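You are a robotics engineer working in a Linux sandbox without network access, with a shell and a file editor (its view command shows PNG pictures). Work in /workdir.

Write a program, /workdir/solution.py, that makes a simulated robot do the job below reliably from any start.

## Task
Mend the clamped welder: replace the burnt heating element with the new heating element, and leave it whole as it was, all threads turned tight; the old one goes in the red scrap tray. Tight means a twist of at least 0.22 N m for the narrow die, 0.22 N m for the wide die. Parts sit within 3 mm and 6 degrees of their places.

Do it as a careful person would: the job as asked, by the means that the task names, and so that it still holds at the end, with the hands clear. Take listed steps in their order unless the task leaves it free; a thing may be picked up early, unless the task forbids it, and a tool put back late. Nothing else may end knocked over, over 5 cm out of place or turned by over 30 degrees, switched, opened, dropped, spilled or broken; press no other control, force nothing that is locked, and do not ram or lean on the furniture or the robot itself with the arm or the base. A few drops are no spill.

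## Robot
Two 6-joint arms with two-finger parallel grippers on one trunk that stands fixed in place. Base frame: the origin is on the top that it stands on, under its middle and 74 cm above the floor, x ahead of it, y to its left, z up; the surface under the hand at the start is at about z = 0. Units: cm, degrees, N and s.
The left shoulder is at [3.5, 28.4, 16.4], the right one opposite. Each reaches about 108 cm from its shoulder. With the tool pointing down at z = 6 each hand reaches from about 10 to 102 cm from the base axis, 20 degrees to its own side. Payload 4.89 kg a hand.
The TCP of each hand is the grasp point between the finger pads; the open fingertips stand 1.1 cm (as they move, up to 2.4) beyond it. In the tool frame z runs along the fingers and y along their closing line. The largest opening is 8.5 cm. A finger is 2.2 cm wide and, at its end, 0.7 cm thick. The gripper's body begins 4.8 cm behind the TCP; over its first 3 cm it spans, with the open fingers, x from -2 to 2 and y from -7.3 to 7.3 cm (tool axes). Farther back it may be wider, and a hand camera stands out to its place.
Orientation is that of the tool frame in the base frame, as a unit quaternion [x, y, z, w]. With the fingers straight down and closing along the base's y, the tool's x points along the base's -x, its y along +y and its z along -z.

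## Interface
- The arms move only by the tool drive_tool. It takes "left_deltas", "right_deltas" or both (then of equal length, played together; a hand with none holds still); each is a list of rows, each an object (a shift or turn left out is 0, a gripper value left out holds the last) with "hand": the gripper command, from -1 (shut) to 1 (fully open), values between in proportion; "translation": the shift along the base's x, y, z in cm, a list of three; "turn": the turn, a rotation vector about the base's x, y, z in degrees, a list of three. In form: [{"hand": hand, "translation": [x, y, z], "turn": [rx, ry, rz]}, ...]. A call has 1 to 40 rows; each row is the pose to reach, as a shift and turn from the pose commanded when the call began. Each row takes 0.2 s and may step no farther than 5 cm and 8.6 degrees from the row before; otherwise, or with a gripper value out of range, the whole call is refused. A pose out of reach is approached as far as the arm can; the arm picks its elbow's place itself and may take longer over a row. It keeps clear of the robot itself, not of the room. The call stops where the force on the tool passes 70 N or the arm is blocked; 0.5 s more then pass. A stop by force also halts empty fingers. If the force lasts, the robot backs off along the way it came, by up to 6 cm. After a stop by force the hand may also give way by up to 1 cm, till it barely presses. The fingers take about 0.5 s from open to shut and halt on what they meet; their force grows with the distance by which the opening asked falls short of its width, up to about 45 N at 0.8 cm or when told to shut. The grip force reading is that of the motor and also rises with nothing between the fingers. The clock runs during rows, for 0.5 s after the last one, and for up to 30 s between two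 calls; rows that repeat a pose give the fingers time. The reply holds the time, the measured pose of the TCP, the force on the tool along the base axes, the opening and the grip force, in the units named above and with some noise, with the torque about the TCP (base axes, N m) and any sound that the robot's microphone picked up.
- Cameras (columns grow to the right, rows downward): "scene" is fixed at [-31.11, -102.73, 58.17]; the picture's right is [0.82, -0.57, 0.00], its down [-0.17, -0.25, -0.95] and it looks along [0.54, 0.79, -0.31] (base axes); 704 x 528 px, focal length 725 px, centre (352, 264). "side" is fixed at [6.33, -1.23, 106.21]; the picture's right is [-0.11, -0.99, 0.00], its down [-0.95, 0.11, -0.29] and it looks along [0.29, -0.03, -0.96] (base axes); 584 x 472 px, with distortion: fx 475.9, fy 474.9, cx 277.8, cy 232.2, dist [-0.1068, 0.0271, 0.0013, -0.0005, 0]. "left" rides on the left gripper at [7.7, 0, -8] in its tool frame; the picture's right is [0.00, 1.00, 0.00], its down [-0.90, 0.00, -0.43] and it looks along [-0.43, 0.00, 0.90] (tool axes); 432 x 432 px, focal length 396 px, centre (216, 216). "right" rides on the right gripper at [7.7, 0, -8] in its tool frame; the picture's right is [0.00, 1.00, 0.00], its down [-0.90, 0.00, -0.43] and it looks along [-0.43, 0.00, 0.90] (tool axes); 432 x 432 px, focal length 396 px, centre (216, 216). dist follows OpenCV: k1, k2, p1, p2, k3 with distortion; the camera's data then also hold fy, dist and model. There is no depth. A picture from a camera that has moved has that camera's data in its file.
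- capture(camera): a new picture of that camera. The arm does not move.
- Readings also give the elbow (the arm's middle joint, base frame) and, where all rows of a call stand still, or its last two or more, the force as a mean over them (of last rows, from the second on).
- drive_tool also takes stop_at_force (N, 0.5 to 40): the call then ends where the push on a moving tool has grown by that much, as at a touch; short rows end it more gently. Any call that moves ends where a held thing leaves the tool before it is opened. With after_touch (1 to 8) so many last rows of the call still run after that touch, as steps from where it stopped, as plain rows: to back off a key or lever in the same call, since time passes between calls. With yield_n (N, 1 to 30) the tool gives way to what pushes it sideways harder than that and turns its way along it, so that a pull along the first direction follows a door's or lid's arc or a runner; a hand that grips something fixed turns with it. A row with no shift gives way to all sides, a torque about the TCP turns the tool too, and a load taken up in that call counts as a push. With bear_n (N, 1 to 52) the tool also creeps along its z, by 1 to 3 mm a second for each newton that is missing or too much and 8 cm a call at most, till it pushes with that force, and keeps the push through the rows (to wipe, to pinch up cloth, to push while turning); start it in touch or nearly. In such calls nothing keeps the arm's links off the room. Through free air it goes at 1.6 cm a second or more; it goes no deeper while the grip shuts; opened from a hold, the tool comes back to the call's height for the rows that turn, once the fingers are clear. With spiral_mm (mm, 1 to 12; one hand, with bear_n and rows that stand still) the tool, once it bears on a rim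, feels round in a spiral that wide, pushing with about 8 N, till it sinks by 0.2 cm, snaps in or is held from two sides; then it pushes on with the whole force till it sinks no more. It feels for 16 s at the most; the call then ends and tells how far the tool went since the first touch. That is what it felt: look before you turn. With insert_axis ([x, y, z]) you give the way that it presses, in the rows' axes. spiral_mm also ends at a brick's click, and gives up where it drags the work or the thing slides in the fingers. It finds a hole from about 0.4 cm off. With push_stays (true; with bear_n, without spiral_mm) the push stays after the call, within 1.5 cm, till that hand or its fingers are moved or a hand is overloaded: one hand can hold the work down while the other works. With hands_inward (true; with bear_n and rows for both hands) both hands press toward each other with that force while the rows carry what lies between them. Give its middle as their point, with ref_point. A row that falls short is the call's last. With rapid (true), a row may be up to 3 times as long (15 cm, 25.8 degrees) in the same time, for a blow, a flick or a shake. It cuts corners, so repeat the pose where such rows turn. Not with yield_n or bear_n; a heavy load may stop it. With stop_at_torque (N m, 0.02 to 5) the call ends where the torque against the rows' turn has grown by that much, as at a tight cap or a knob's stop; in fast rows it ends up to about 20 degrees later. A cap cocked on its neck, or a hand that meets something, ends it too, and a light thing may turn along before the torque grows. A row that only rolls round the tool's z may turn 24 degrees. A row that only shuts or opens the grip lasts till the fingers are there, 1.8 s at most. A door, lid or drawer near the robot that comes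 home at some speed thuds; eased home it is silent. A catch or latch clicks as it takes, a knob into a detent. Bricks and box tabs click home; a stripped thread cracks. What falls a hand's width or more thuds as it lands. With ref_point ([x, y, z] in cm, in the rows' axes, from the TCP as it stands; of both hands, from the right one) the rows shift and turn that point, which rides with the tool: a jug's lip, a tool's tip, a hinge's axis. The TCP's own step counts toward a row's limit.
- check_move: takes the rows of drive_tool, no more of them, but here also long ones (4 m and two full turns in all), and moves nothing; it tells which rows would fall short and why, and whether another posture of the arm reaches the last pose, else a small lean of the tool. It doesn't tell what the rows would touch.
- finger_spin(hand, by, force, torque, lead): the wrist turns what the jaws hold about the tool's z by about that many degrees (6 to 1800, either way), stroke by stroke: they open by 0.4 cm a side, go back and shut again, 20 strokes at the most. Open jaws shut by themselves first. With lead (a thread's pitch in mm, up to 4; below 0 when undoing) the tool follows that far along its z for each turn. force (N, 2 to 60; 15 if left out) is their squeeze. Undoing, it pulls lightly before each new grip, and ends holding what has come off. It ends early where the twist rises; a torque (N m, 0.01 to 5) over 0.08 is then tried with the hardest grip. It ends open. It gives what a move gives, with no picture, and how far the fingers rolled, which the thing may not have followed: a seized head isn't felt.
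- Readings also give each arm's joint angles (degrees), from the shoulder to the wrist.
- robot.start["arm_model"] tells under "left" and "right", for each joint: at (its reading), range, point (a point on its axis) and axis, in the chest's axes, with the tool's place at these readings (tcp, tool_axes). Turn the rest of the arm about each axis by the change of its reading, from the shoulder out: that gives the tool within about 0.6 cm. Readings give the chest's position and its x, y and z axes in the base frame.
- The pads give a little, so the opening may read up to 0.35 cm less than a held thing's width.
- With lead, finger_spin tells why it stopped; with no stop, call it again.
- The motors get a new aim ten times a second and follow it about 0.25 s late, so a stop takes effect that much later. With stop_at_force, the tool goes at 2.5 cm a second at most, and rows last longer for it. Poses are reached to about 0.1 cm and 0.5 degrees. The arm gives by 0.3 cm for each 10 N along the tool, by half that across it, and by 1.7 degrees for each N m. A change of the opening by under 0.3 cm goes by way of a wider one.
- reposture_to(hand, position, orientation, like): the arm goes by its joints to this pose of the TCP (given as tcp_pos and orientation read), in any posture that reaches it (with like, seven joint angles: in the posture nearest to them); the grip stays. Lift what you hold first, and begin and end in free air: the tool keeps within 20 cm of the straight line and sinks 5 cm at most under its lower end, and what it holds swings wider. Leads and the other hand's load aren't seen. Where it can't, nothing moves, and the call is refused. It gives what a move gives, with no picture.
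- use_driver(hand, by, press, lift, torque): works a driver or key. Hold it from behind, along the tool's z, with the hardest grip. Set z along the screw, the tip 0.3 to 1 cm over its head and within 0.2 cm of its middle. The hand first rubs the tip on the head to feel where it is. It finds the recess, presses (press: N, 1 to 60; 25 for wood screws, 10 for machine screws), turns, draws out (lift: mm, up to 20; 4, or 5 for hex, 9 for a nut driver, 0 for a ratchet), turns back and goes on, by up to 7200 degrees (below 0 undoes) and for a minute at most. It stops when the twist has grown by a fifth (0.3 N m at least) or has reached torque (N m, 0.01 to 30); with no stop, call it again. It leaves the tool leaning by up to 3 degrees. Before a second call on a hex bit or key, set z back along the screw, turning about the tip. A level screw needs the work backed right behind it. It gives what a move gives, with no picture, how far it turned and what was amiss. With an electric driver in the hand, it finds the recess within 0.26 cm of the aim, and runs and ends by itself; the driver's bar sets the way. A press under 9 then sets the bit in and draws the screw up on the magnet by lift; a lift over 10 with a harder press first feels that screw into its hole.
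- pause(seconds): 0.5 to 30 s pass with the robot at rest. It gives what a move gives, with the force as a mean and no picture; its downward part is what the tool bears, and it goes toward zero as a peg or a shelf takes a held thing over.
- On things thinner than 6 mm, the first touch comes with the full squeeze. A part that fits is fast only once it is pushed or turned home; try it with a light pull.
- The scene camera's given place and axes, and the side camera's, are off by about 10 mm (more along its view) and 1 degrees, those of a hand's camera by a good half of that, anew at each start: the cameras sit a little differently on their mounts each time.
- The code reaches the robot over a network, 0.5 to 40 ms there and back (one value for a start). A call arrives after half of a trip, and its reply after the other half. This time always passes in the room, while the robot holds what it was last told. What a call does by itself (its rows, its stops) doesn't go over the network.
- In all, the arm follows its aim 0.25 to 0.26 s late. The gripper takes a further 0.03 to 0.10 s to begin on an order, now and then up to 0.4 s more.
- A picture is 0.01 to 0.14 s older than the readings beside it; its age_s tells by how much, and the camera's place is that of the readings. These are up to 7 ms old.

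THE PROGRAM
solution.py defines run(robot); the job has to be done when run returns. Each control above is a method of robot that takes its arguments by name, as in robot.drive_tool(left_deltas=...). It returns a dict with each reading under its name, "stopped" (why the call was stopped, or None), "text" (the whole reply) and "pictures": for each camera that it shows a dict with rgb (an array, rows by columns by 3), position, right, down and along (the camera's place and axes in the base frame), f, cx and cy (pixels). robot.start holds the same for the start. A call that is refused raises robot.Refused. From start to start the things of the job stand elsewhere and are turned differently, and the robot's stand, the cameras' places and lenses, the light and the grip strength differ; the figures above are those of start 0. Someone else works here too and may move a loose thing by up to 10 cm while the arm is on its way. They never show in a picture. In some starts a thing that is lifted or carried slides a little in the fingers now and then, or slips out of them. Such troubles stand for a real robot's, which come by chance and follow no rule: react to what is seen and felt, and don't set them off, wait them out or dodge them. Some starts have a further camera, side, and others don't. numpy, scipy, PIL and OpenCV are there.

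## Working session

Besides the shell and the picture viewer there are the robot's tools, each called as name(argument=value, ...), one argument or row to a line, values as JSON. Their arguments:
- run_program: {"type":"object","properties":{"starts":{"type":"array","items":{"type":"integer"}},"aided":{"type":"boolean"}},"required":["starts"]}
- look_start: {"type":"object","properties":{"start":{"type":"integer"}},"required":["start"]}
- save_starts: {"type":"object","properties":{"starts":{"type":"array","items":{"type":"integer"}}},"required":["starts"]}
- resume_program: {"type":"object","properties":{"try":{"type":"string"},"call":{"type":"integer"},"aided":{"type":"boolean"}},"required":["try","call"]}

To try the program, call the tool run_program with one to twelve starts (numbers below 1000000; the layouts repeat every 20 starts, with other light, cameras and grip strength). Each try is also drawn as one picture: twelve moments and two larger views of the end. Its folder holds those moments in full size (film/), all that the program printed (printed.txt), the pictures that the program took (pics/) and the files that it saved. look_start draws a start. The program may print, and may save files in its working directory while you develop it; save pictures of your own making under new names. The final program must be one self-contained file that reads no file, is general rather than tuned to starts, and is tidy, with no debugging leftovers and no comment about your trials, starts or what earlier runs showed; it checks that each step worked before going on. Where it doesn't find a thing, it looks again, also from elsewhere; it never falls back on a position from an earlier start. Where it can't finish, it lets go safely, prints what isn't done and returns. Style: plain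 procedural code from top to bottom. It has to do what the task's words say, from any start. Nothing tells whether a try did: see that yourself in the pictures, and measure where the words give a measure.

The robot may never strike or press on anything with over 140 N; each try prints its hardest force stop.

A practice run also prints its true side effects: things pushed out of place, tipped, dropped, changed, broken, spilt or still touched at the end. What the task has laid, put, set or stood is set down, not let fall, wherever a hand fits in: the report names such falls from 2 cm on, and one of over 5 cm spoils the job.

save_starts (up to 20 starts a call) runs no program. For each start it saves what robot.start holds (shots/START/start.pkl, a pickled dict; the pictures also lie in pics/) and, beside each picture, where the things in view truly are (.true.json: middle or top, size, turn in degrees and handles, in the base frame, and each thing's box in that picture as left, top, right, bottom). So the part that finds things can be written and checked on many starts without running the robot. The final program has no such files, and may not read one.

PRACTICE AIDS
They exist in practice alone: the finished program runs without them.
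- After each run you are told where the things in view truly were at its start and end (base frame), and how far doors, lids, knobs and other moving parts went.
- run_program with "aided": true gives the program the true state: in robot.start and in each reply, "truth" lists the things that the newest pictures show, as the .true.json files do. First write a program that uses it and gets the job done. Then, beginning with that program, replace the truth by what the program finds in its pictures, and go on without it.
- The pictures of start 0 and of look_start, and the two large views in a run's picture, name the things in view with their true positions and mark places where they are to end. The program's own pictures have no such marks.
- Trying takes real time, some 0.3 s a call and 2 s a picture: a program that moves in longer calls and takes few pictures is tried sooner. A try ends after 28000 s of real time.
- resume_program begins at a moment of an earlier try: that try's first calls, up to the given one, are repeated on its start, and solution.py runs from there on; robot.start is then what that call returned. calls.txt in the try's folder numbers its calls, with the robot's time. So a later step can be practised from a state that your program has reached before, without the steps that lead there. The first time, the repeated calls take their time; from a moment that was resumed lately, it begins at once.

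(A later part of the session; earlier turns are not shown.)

```bash
cd /workdir; cat > dev/lib.py <<'E'
import numpy as np, cv2, pickle, math
from scipy.spatial.transform import Rotation as Rot
S={}
DOWN=np.array([[-1.,0,0],[0,1,0],[0,0,-1]])
def Rz(a): return Rot.from_euler('z',a,degrees=True).as_matrix()
def Ry(a): return Rot.from_euler('y',a,degrees=True).as_matrix()
def Rx(a): return Rot.from_euler('x',a,degrees=True).as_matrix()
def init(robot):
    S['robot']=robot; S['r']=dict(robot.start); S['n']=0
    S['cmd']={h:pose(h) for h in('left','right')}
def note(r):
    S['r'].update({k:v for k,v in r.items() if k!='pictures'}); return r
def pose(h):
    r=S['r']; return np.array(r[h+'_tcp_pos'],float), Rot.from_quat(r[h+'_orientation']).as_matrix()
def show(h,tag=''):
    r=S['r']; p,R=pose(h)
    e=Rot.from_matrix(R@DOWN.T).as_rotvec(degrees=True)
    print(f"{tag:14s} t={r['clock']:.1f} p={p} rv={np.round(e,1)} F={r[h+'_ft_force']} T={r[h+'_wrist_torque']} gap={r[h+'_finger_gap']} gf={r[h+'_finger_force']} stop={r.get('stopped')}")
def move(h,p=None,R=None,hand=None,step=4.0,rstep=8.0,hold=0,**kw):
    p0,R0=pose(h)
    p=p0 if p is None else np.array(p,float); R=R0 if R is None else R
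    d=p-p0; rv=Rot.from_matrix(R@R0.T).as_rotvec(degrees=True)
    n=max(1,int(math.ceil(max(np.linalg.norm(d)/step,np.linalg.norm(rv)/rstep))))
    rows=[{'translation':list(d*(i+1)/n),'turn':list(rv*(i+1)/n)} for i in range(n)]
    rows+= [dict(rows[-1]) for _ in range(hold)]
    if hand is not None:
        for r in rows: r['hand']=hand
    if len(rows)>40:
        r=note(S['robot'].drive_tool(**{h+'_deltas':rows[:38]},**kw))
        if r['stopped']: return r
        return move(h,p,R,hand,step,rstep,hold,**kw)
    return note(S['robot'].drive_tool(**{h+'_deltas':rows},**kw))
def grip(h,gap):
    v=max(-1,min(1,gap/8.5*2-1))
    return note(S['robot'].drive_tool(**{h+'_deltas':[{'hand':v}]}))
def snap(cam,name):
    r=note(S['robot'].capture(camera=cam)); p=r['pictures'][cam]
    p=dict(p); p['truth']=r.get('truth'); 
    for h in('left','right'): p[h]=pose(h)
    pickle.dump(p,open(f'{name}.pkl','wb'))
    cv2.imwrite(f'{name}.png',np.asarray(p['rgb'])[:,:,::-1]); return p
CAMP=np.array([7.7,0,-8]); CAMA=np.array([-0.4315,0,0.9021])
def look(h,target,dist,R,name):
    p=np.array(target)-R@CAMA*dist-R@CAMP
    move(h,p,R); show(h,name); return snap(h,name)
E
cat > dev/e1.py <<'E'
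def run(robot):
    init(robot)
    h='left'
    move(h,[35,19,35])
    R=Ry(-25)@DOWN
    look(h,[61,-2,13],42,R,'leaf_all')
    for j,(x,z) in enumerate([(63.5,17.5),(57,6.5)]):
        for i,y in enumerate([13.5,3,-7.5,-18]):
            look(h,[x,y,z],19,R,f'leaf_{j}{i}')
    move(h,[35,0,30],DOWN)
    R=Ry(25.5)@DOWN
    look(h,[38.2,-5,4],40,R,'top_all')
    look(h,[38.2,-3,5],22,R,'top_a')
    look(h,[38.2,-14,5],20,R,'top_b')
    look(h,[38.2,22,1],28,R,'top_rack')
    look(h,[46.5,-4,1],22,R,'top_new')
    R=Ry(-20)@DOWN
    look(h,[38.2,-14,4],20,R,'obl_b')
    look(h,[38.2,-3,4],22,R,'obl_a')
    print(S['r']['text'])
E
cat dev/lib.py dev/e1.py > solution.py
```

```text
(no output)
```

run_program(
  starts=[0],
  aided=true,
)

```text
start 0: the program ran to its end; ended at 35 s after 34 calls; force stops 0; side effects: none; picture: runs/002_start0/film.png
truly, at the start (base frame, cm): new heating element middle [47.5, -4.2, 0.9], turned -87.0 degrees; upper half plate middle [38.2, -3.0, 4.8], turned -90.0 degrees; terminal guard middle [38.2, -14.1, 4.4], turned -90.0 degrees; narrow die middle [38.2, 1.0, 6.9], turned -90.0 degrees; wide die middle [38.2, -7.0, 7.2], turned -90.0 degrees; red scrap tray top [28.7, 21.5, 0.4], turned -90.0 degrees; leaflet middle [63.1, -2.0, 13.3], turned -90.0 degrees; red scrap tray middle [28.7, 21.5, 1.1], turned -90.0 degrees
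truly, at the end (base frame, cm): new heating element middle [47.5, -4.2, 0.9], turned -87.0 degrees; upper half plate middle [38.2, -3.0, 4.8], turned -90.0 degrees; terminal guard middle [38.2, -14.1, 4.4], turned -90.0 degrees; narrow die middle [38.2, 1.0, 6.9], turned -90.0 degrees; wide die middle [38.2, -7.0, 7.2], turned -90.0 degrees; burnt heating element middle [38.2, -5.3, 4.7], turned -90.0 degrees; red scrap tray top [28.7, 21.5, 0.4], turned -90.0 degrees; red scrap tray middle [28.7, 21.5, 1.1], turned -90.0 degrees; leaflet middle [63.1, -2.0, 13.3], turned -90.0 degrees
leaf_all       t=3.4 p=[38.8  -2.1  35.61] rv=[  0.2 -24.6   0. ] F=[0.5, -0.3, 0.4] T=[-0.01, 0.02, -0.01] gap=8.53 gf=0.1 stop=None
leaf_00        t=5.4 p=[59.18 13.51 25.5 ] rv=[ -0.2 -24.8   0. ] F=[-0.9, 0.1, 0.1] T=[-0.02, 0.02, 0.01] gap=8.53 gf=0.0 stop=None
leaf_01        t=7.3 p=[59.5   3.03 25.56] rv=[  0.1 -25.5   0.1] F=[-0.2, 0.0, 0.3] T=[-0.01, 0.0, -0.02] gap=8.53 gf=0.2 stop=None
leaf_02        t=8.5 p=[58.96 -7.32 25.56] rv=[  0.  -24.8  -0.2] F=[-0.6, 0.6, 0.6] T=[0.01, 0.0, -0.02] gap=8.53 gf=0.0 stop=None
leaf_03        t=9.6 p=[ 59.27 -18.04  25.5 ] rv=[  0.1 -25.    0.3] F=[0.4, 0.0, -0.1] T=[0.01, 0.0, -0.05] gap=8.53 gf=0.1 stop=None
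leaf_10        t=12.8 p=[52.8  13.35 14.56] rv=[ -0.2 -25.   -0.2] F=[-0.1, 0.5, -0.2] T=[-0.03, 0.01, -0.02] gap=8.53 gf=0.1 stop=None
leaf_11        t=14.7 p=[52.57  3.14 14.61] rv=[ -0.2 -25.2   0. ] F=[0.1, 0.2, 0.4] T=[0.0, -0.06, 0.02] gap=8.53 gf=0.0 stop=None
leaf_12        t=15.9 p=[52.72 -7.58 14.58] rv=[  0.5 -25.    0.2] F=[-0.3, -0.2, 0.3] T=[0.0, 0.01, 0.01] gap=8.53 gf=0.1 stop=None
leaf_13        t=17.1 p=[ 52.53 -18.    14.78] rv=[ -0.1 -24.8  -0.1] F=[0.8, 0.6, 0.6] T=[0.02, -0.01, 0.01] gap=8.53 gf=0.1 stop=None
top_all        t=21.3 p=[41.73 -5.16 33.5 ] rv=[ 0.2 25.7 -0.1] F=[0.5, -0.1, 0.6] T=[0.03, 0.0, -0.04] gap=8.53 gf=0.1 stop=None
top_a          t=22.9 p=[41.43 -2.65 16.53] rv=[-0.1 25.8  0.3] F=[0.4, 1.3, 0.1] T=[-0.01, -0.02, 0.03] gap=8.53 gf=0.0 stop=None
top_b          t=24.8 p=[ 41.65 -14.02  14.38] rv=[ 0.  25.7 -0.2] F=[-0.2, 0.0, 0.1] T=[0.04, -0.01, 0.0] gap=8.53 gf=0.1 stop=None
top_rack       t=28.1 p=[41.88 21.54 18.36] rv=[ 0.2 25.4 -0.1] F=[0.9, 0.7, -0.3] T=[0.02, 0.02, -0.01] gap=8.53 gf=0.1 stop=None
top_new        t=30.9 p=[49.78 -4.07 12.62] rv=[-0.2 25.4  0.1] F=[0.3, -0.6, -0.3] T=[0.0, 0.0, -0.01] gap=8.53 gf=0.1 stop=None
obl_b          t=33.4 p=[ 34.11 -13.77  13.  ] rv=[ -0.1 -19.8  -0.1] F=[0.3, -0.8, 0.3] T=[0.01, 0.0, -0.03] gap=8.53 gf=0.0 stop=None
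obl_a          t=34.6 p=[32.29 -3.12 14.53] rv=[  0.  -20.1   0.2] F=[0.1, 0.5, -0.4] T=[-0.02, 0.01, 0.0] gap=8.53 gf=0.1 stop=None
taken
```

```bash
cd /workdir; ls . runs/002_start0 runs/002_start0/*; cat runs/002_start0/calls.txt | head -20; cat > dev/tile.py <<'E'
import sys, cv2, numpy as np
out=sys.argv[1]; cols=int(sys.argv[2]); sc=float(sys.argv[3]); rot=int(sys.argv[4]); fs=sys.argv[5:]
ims=[]
for f in fs:
    im=cv2.imread(f)
    if rot: im=im[::-1,::-1]
    im=cv2.resize(im,None,fx=sc,fy=sc,interpolation=cv2.INTER_CUBIC)
    cv2.putText(im,'/'.join(f.split('/')[-2:])[-40:],(3,14),0,0.5,(0,255,255),1)
    ims.append(im)
H=max(i.shape[0] for i in ims); W=max(i.shape[1] for i in ims)
ims=[cv2.copyMakeBorder(i,0,H-i.shape[0],0,W-i.shape[1],0) for i in ims]
while len(ims)%cols: ims.append(np.zeros_like(ims[0]))
cv2.imwrite(out,np.vstack([np.hstack(ims[r:r+cols]) for r in range(0,len(ims),cols)]))
E
```

```text
runs/002_start0/calls.txt
runs/002_start0/film.png
runs/002_start0/leaf_00.pkl
runs/002_start0/leaf_00.png
runs/002_start0/leaf_01.pkl
runs/002_start0/leaf_01.png
runs/002_start0/leaf_02.pkl
runs/002_start0/leaf_02.png
runs/002_start0/leaf_03.pkl
runs/002_start0/leaf_03.png
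runs/002_start0/leaf_10.pkl
runs/002_start0/leaf_10.png
runs/002_start0/leaf_11.pkl
runs/002_start0/leaf_11.png
runs/002_start0/leaf_12.pkl
runs/002_start0/leaf_12.png
runs/002_start0/leaf_13.pkl
runs/002_start0/leaf_13.png
runs/002_start0/leaf_all.pkl
runs/002_start0/leaf_all.png
runs/002_start0/obl_a.pkl
runs/002_start0/obl_a.png
runs/002_start0/obl_b.pkl
runs/002_start0/obl_b.png
runs/002_start0/printed.txt
runs/002_start0/solution.py
runs/002_start0/top_a.pkl
runs/002_start0/top_a.png
runs/002_start0/top_all.pkl
runs/002_start0/top_all.png
runs/002_start0/top_b.pkl
runs/002_start0/top_b.png
runs/002_start0/top_new.pkl
runs/002_start0/top_new.png
runs/002_start0/top_rack.pkl
runs/002_start0/top_rack.png

.:
dev
pics
runs
shots
solution.py
start0

runs/002_start0:
calls.txt
film
film.png
leaf_00.pkl
leaf_00.png
leaf_01.pkl
leaf_01.png
leaf_02.pkl
leaf_02.png
leaf_03.pkl
leaf_03.png
leaf_10.pkl
leaf_10.png
leaf_11.pkl
leaf_11.png
leaf_12.pkl
leaf_12.png
leaf_13.pkl
leaf_13.png
leaf_all.pkl
leaf_all.png
obl_a.pkl
obl_a.png
obl_b.pkl
obl_b.png
pics
printed.txt
solution.py
top_a.pkl
top_a.png
top_all.pkl
top_all.png
top_b.pkl
top_b.png
top_new.pkl
top_new.png
top_rack.pkl
top_rack.png

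runs/002_start0/film:
00_0s.png
01_5s.png
02_5s.png
03_13s.png
04_13s.png
05_19s.png
06_19s.png
07_25s.png
08_25s.png
09_31s.png
10_31s.png
11_35s.png

runs/002_start0/pics:
000_left.json
000_left.png
000_right.json
000_right.png
000_scene.json
000_scene.png
000_side.json
000_side.png
003_left.json
003_left.png
006_left.json
006_left.png
008_left.json
008_left.png
010_left.json
010_left.png
012_left.json
012_left.png
015_left.json
015_left.png
017_left.json
017_left.png
019_left.json
019_left.png
021_left.json
021_left.png
025_left.json
025_left.png
027_left.json
027_left.png
030_left.json
030_left.png
032_left.json
032_left.png
035_left.json
035_left.png
037_left.json
037_left.png
039_left.json
039_left.png
1 1.6 s drive_tool
2 3.4 s drive_tool
3 3.4 s capture
4 5.4 s drive_tool
5 5.4 s capture
6 7.3 s drive_tool
7 7.3 s capture
8 8.5 s drive_tool
9 8.5 s capture
10 9.6 s drive_tool
11 9.7 s capture
12 12.8 s drive_tool
13 12.8 s capture
14 14.7 s drive_tool
15 14.7 s capture
16 15.9 s drive_tool
17 15.9 s capture
18 17.1 s drive_tool
19 17.1 s capture
20 19.2 s drive_tool
```

```bash
cd /workdir; R=runs/002_start0; python3 dev/tile.py dev/v1.png 2 2 1 $R/leaf_0*.png; python3 dev/tile.py dev/v2.png 2 2 1 $R/leaf_1*.png;  python3 dev/tile.py dev/v3.png 2 2 1 $R/top_all.png $R/top_a.png $R/top_b.png $R/top_rack.png; python3 dev/tile.py dev/v4.png 2 2 1 $R/top_new.png $R/obl_a.png $R/obl_b.png $R/leaf_all.png
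```

```text
(no output)
```

View /workdir/dev/v1.png

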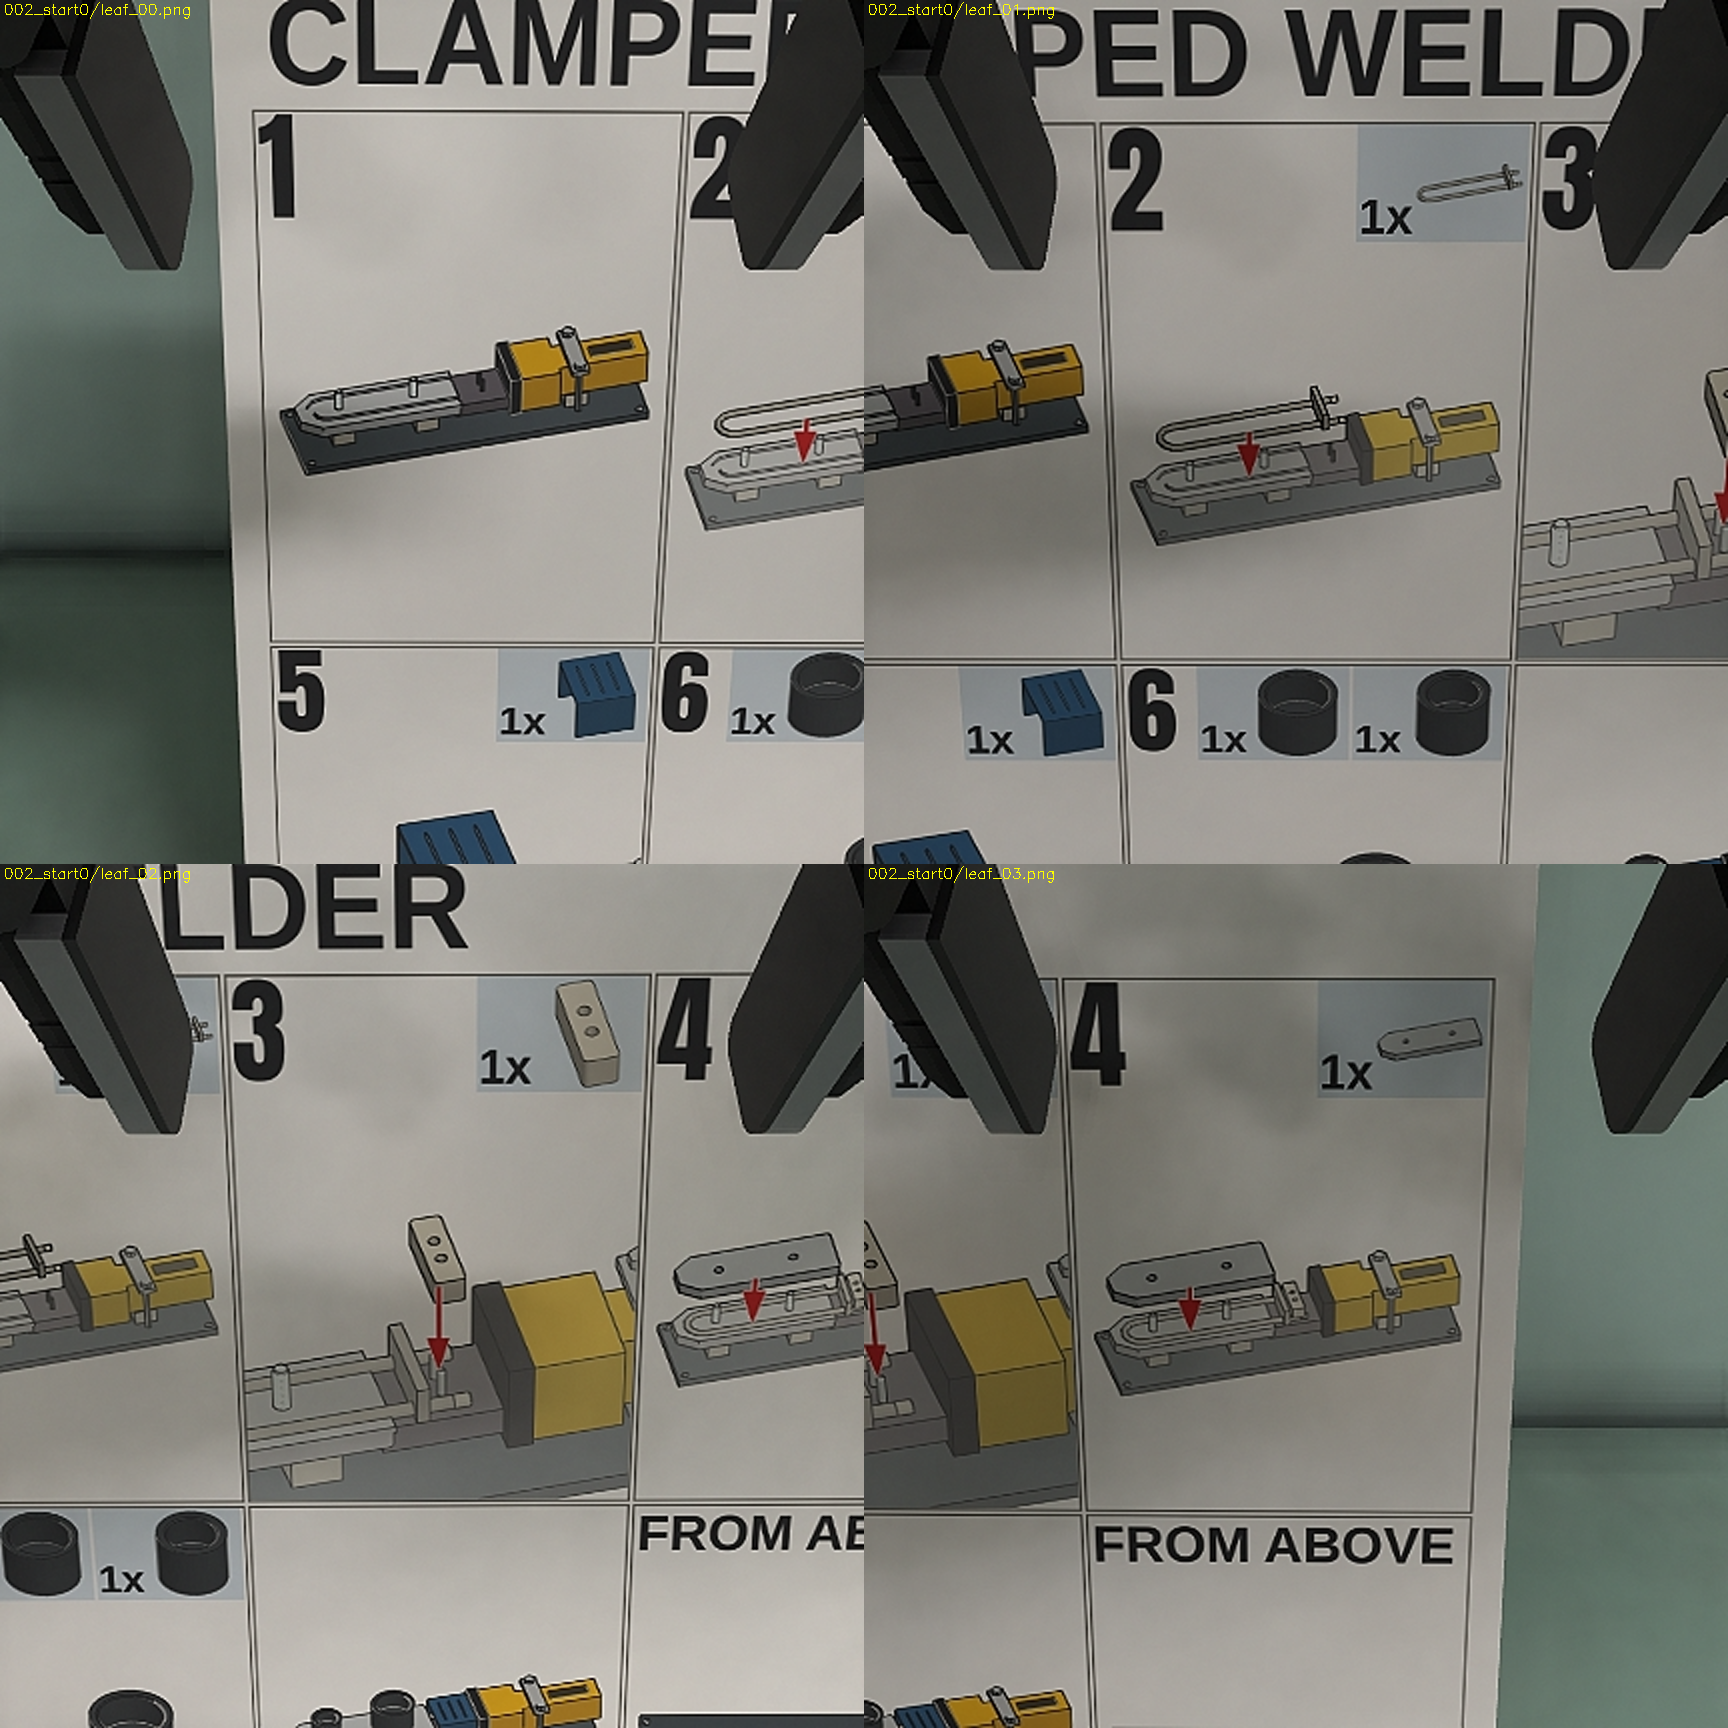

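View /workdir/dev/v2.png

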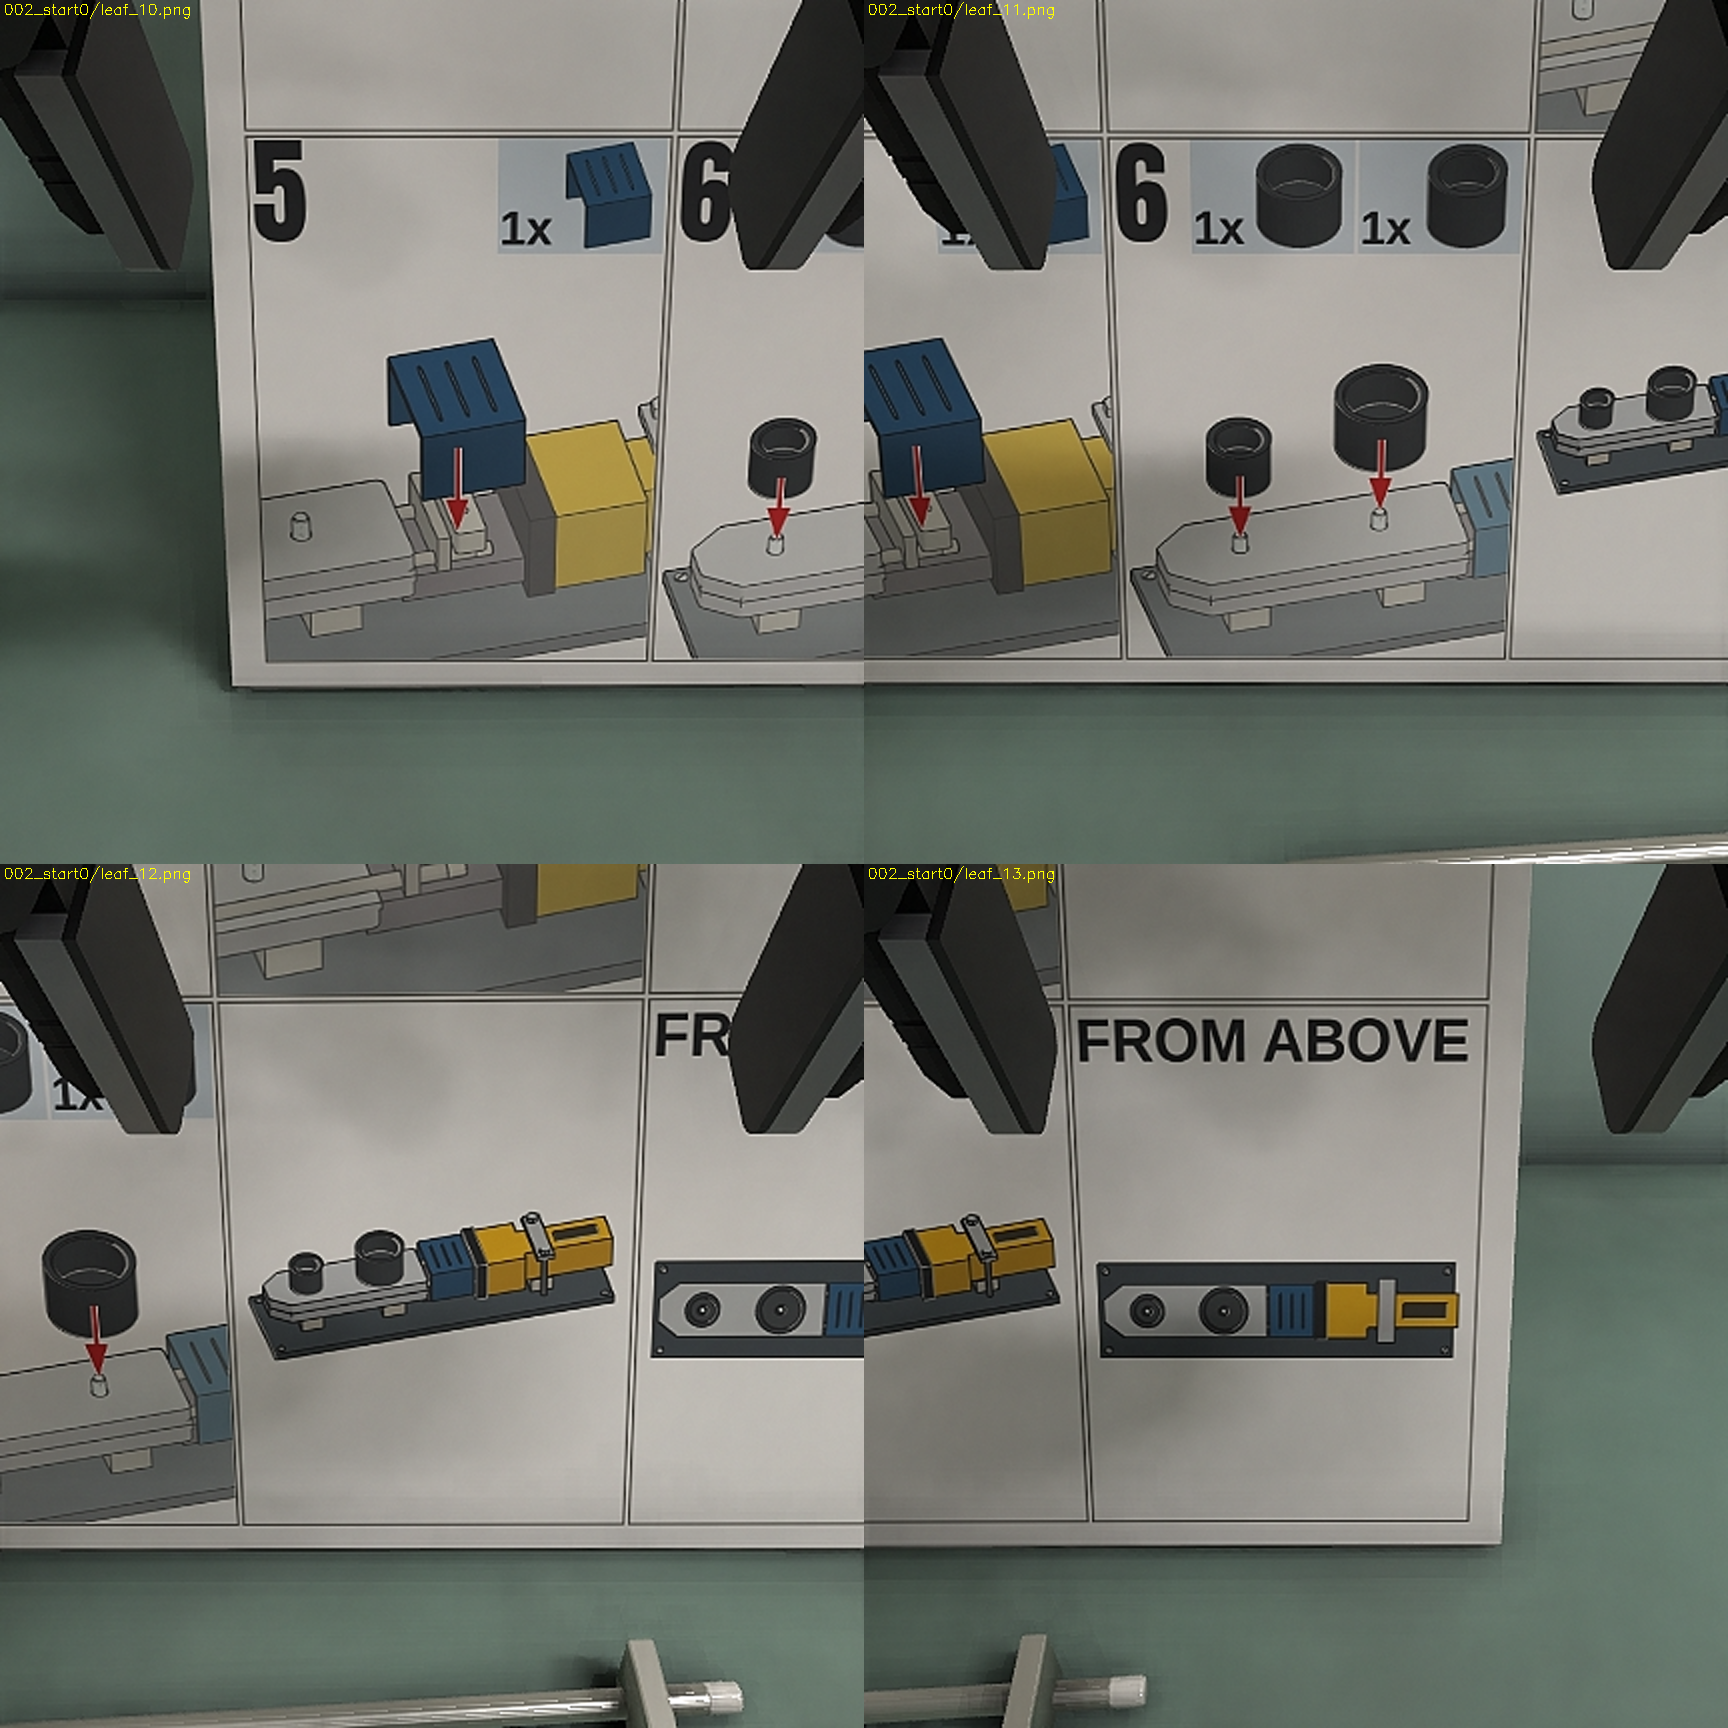

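View /workdir/dev/v3.png

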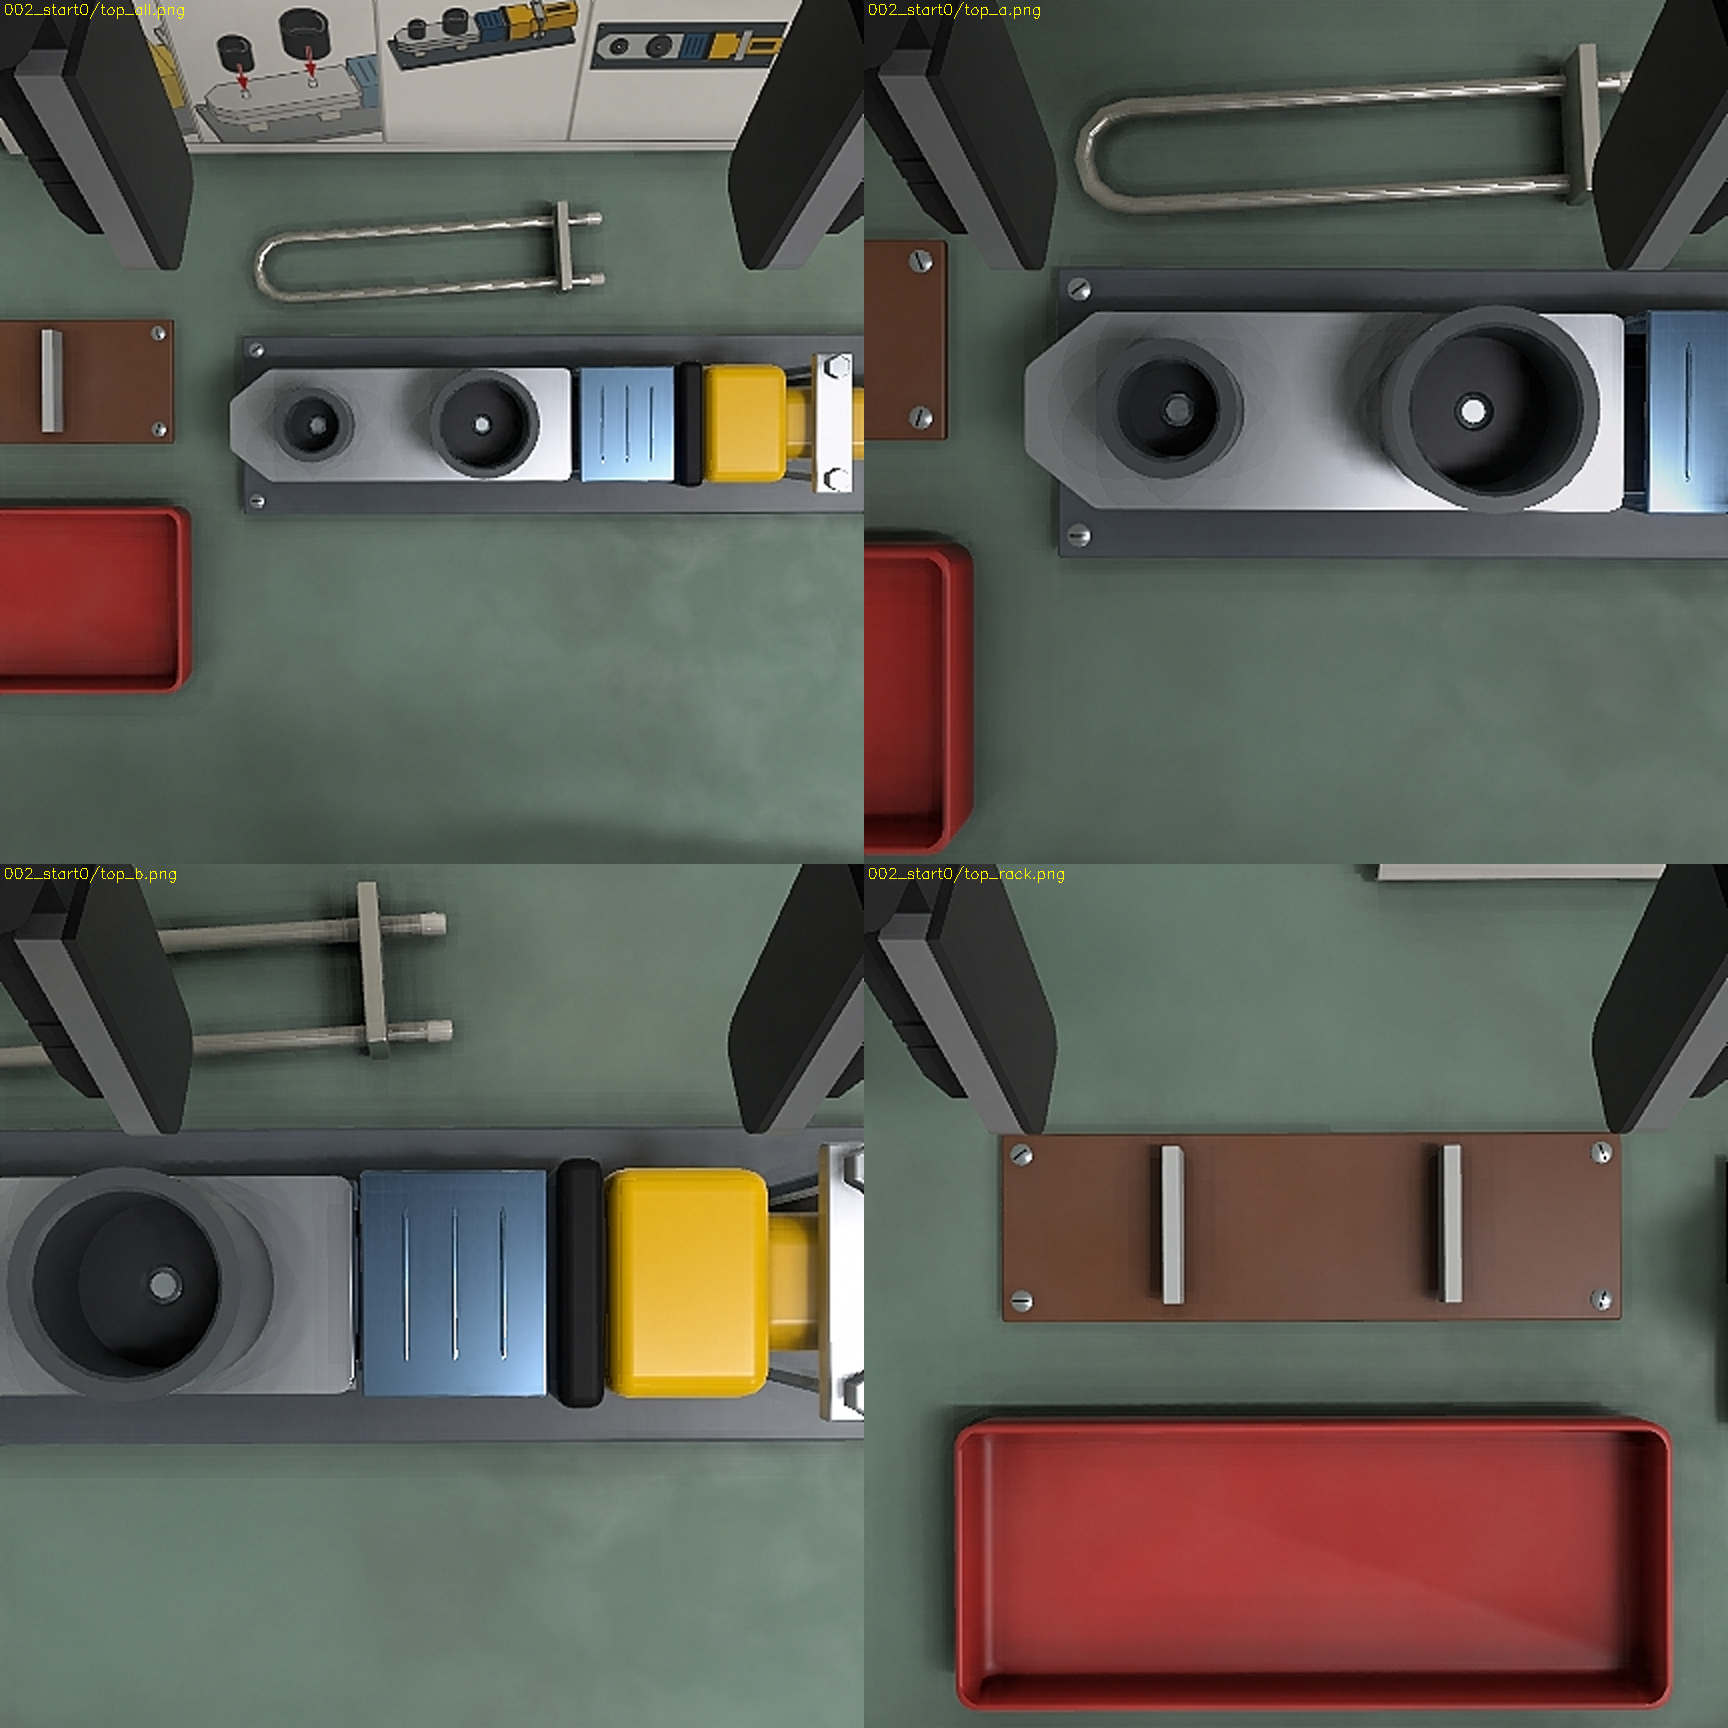

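View /workdir/dev/v4.png

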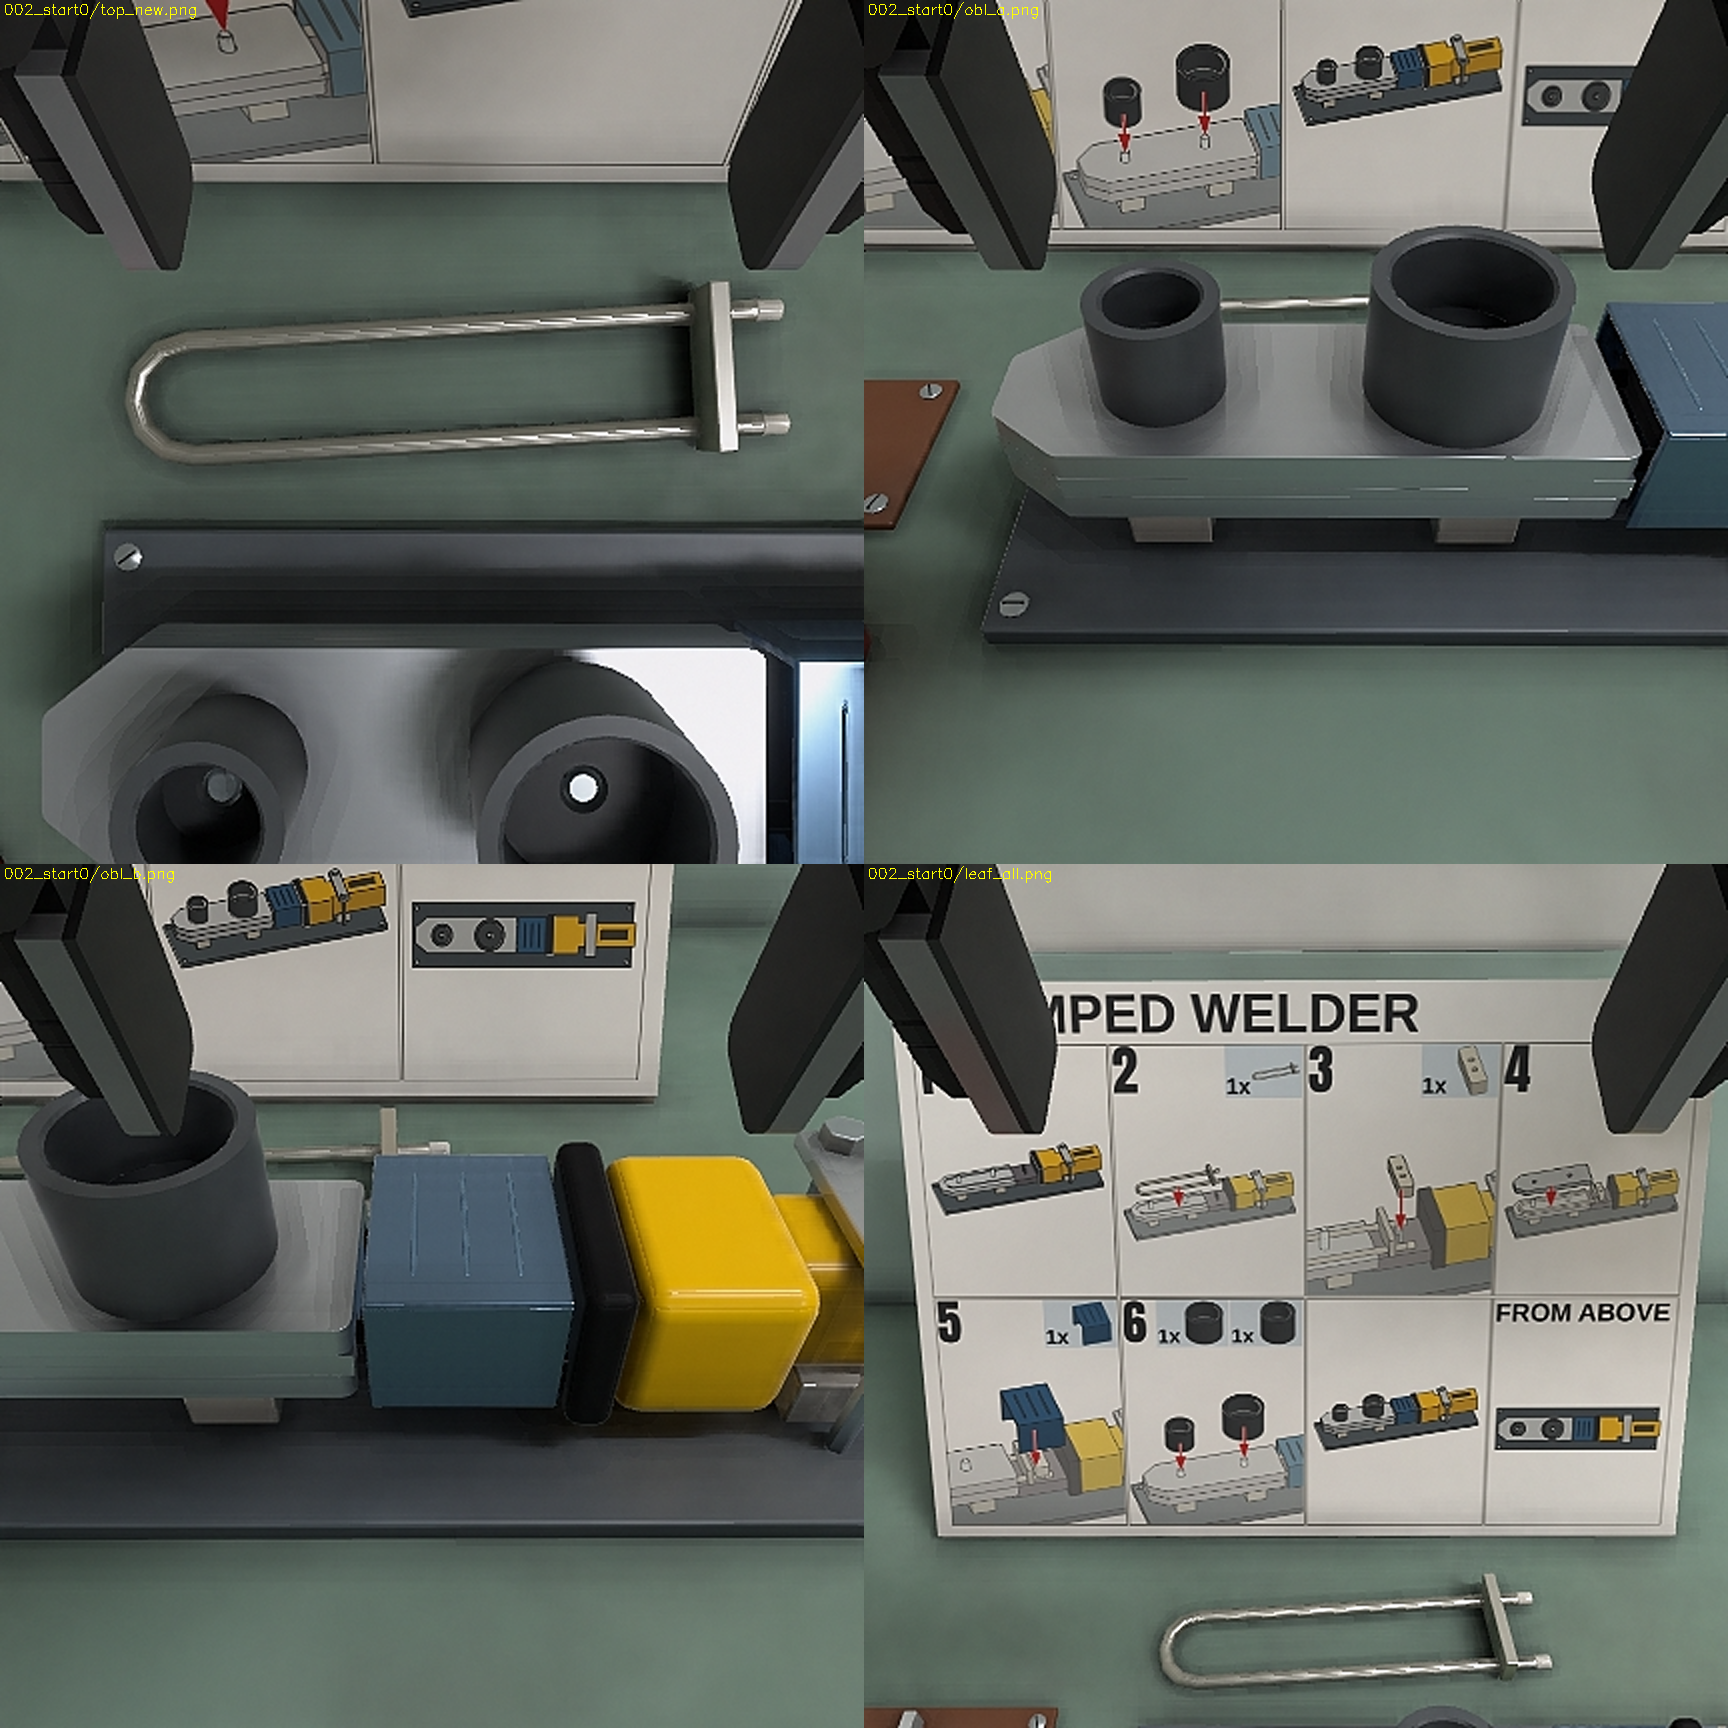

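```bash
cd /workdir; python3 -c "
import pickle
for i in range(20):
    s=pickle.load(open(f'shots/{i}/start.pkl','rb'))
    print(i,[(p['rgb'].shape,p['f'],p['cx'],p.get('dist')) for c,p in s['pictures'].items() if c in('left','right')], s['left_orientation'])
" | sort -k2 | uniq -f1 | head -8
cat >> dev/lib.py <<'E'
def truth(name):
    for t in S['r'].get('truth') or []:
        if t['name']==name and 'centre' in t: return t
def spin(h,**kw):
    r=note(S['robot'].finger_spin(hand=h,**kw)); print('SPIN',kw,[l for l in r['text'].split('\n') if not l.startswith(('right_','left_','chest'))]); show(h,'spin'); return r
def tool(yaw): return Rz(yaw)@DOWN
E
cat > dev/e2.py <<'E'
def run(robot):
    init(robot)
    h='left'
    move(h,[24,0,20],tool(0))
    for g in [8.5,7,5.6,5,3.5,2,0.5,0]:
        move(h,[24,0,3.5]); grip(h,g); show(h,'gap%.1f'%g)
        r=move(h,[24,0,0],step=0.15,stop_at_force=3); show(h,'touch')
    print(r['text'])
    move(h,[24,0,14],hand=0.4)
    move(h,[38.2,1,14],tool(-90)); move(h,[38.2,1,8.4],hold=2); show(h,'at narrow')
    spin(h,by=-360,force=30,lead=-1.0)
    snap(h,'n1'); print(S['r']['truth'])
E
cat dev/lib.py dev/e2.py > solution.py
```

```text
0 [((432, 432, 3), 395.7, 216.0, None), ((432, 432, 3), 395.7, 216.0, None)] [0.0, 1.0, 0.0, 0.0]
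```

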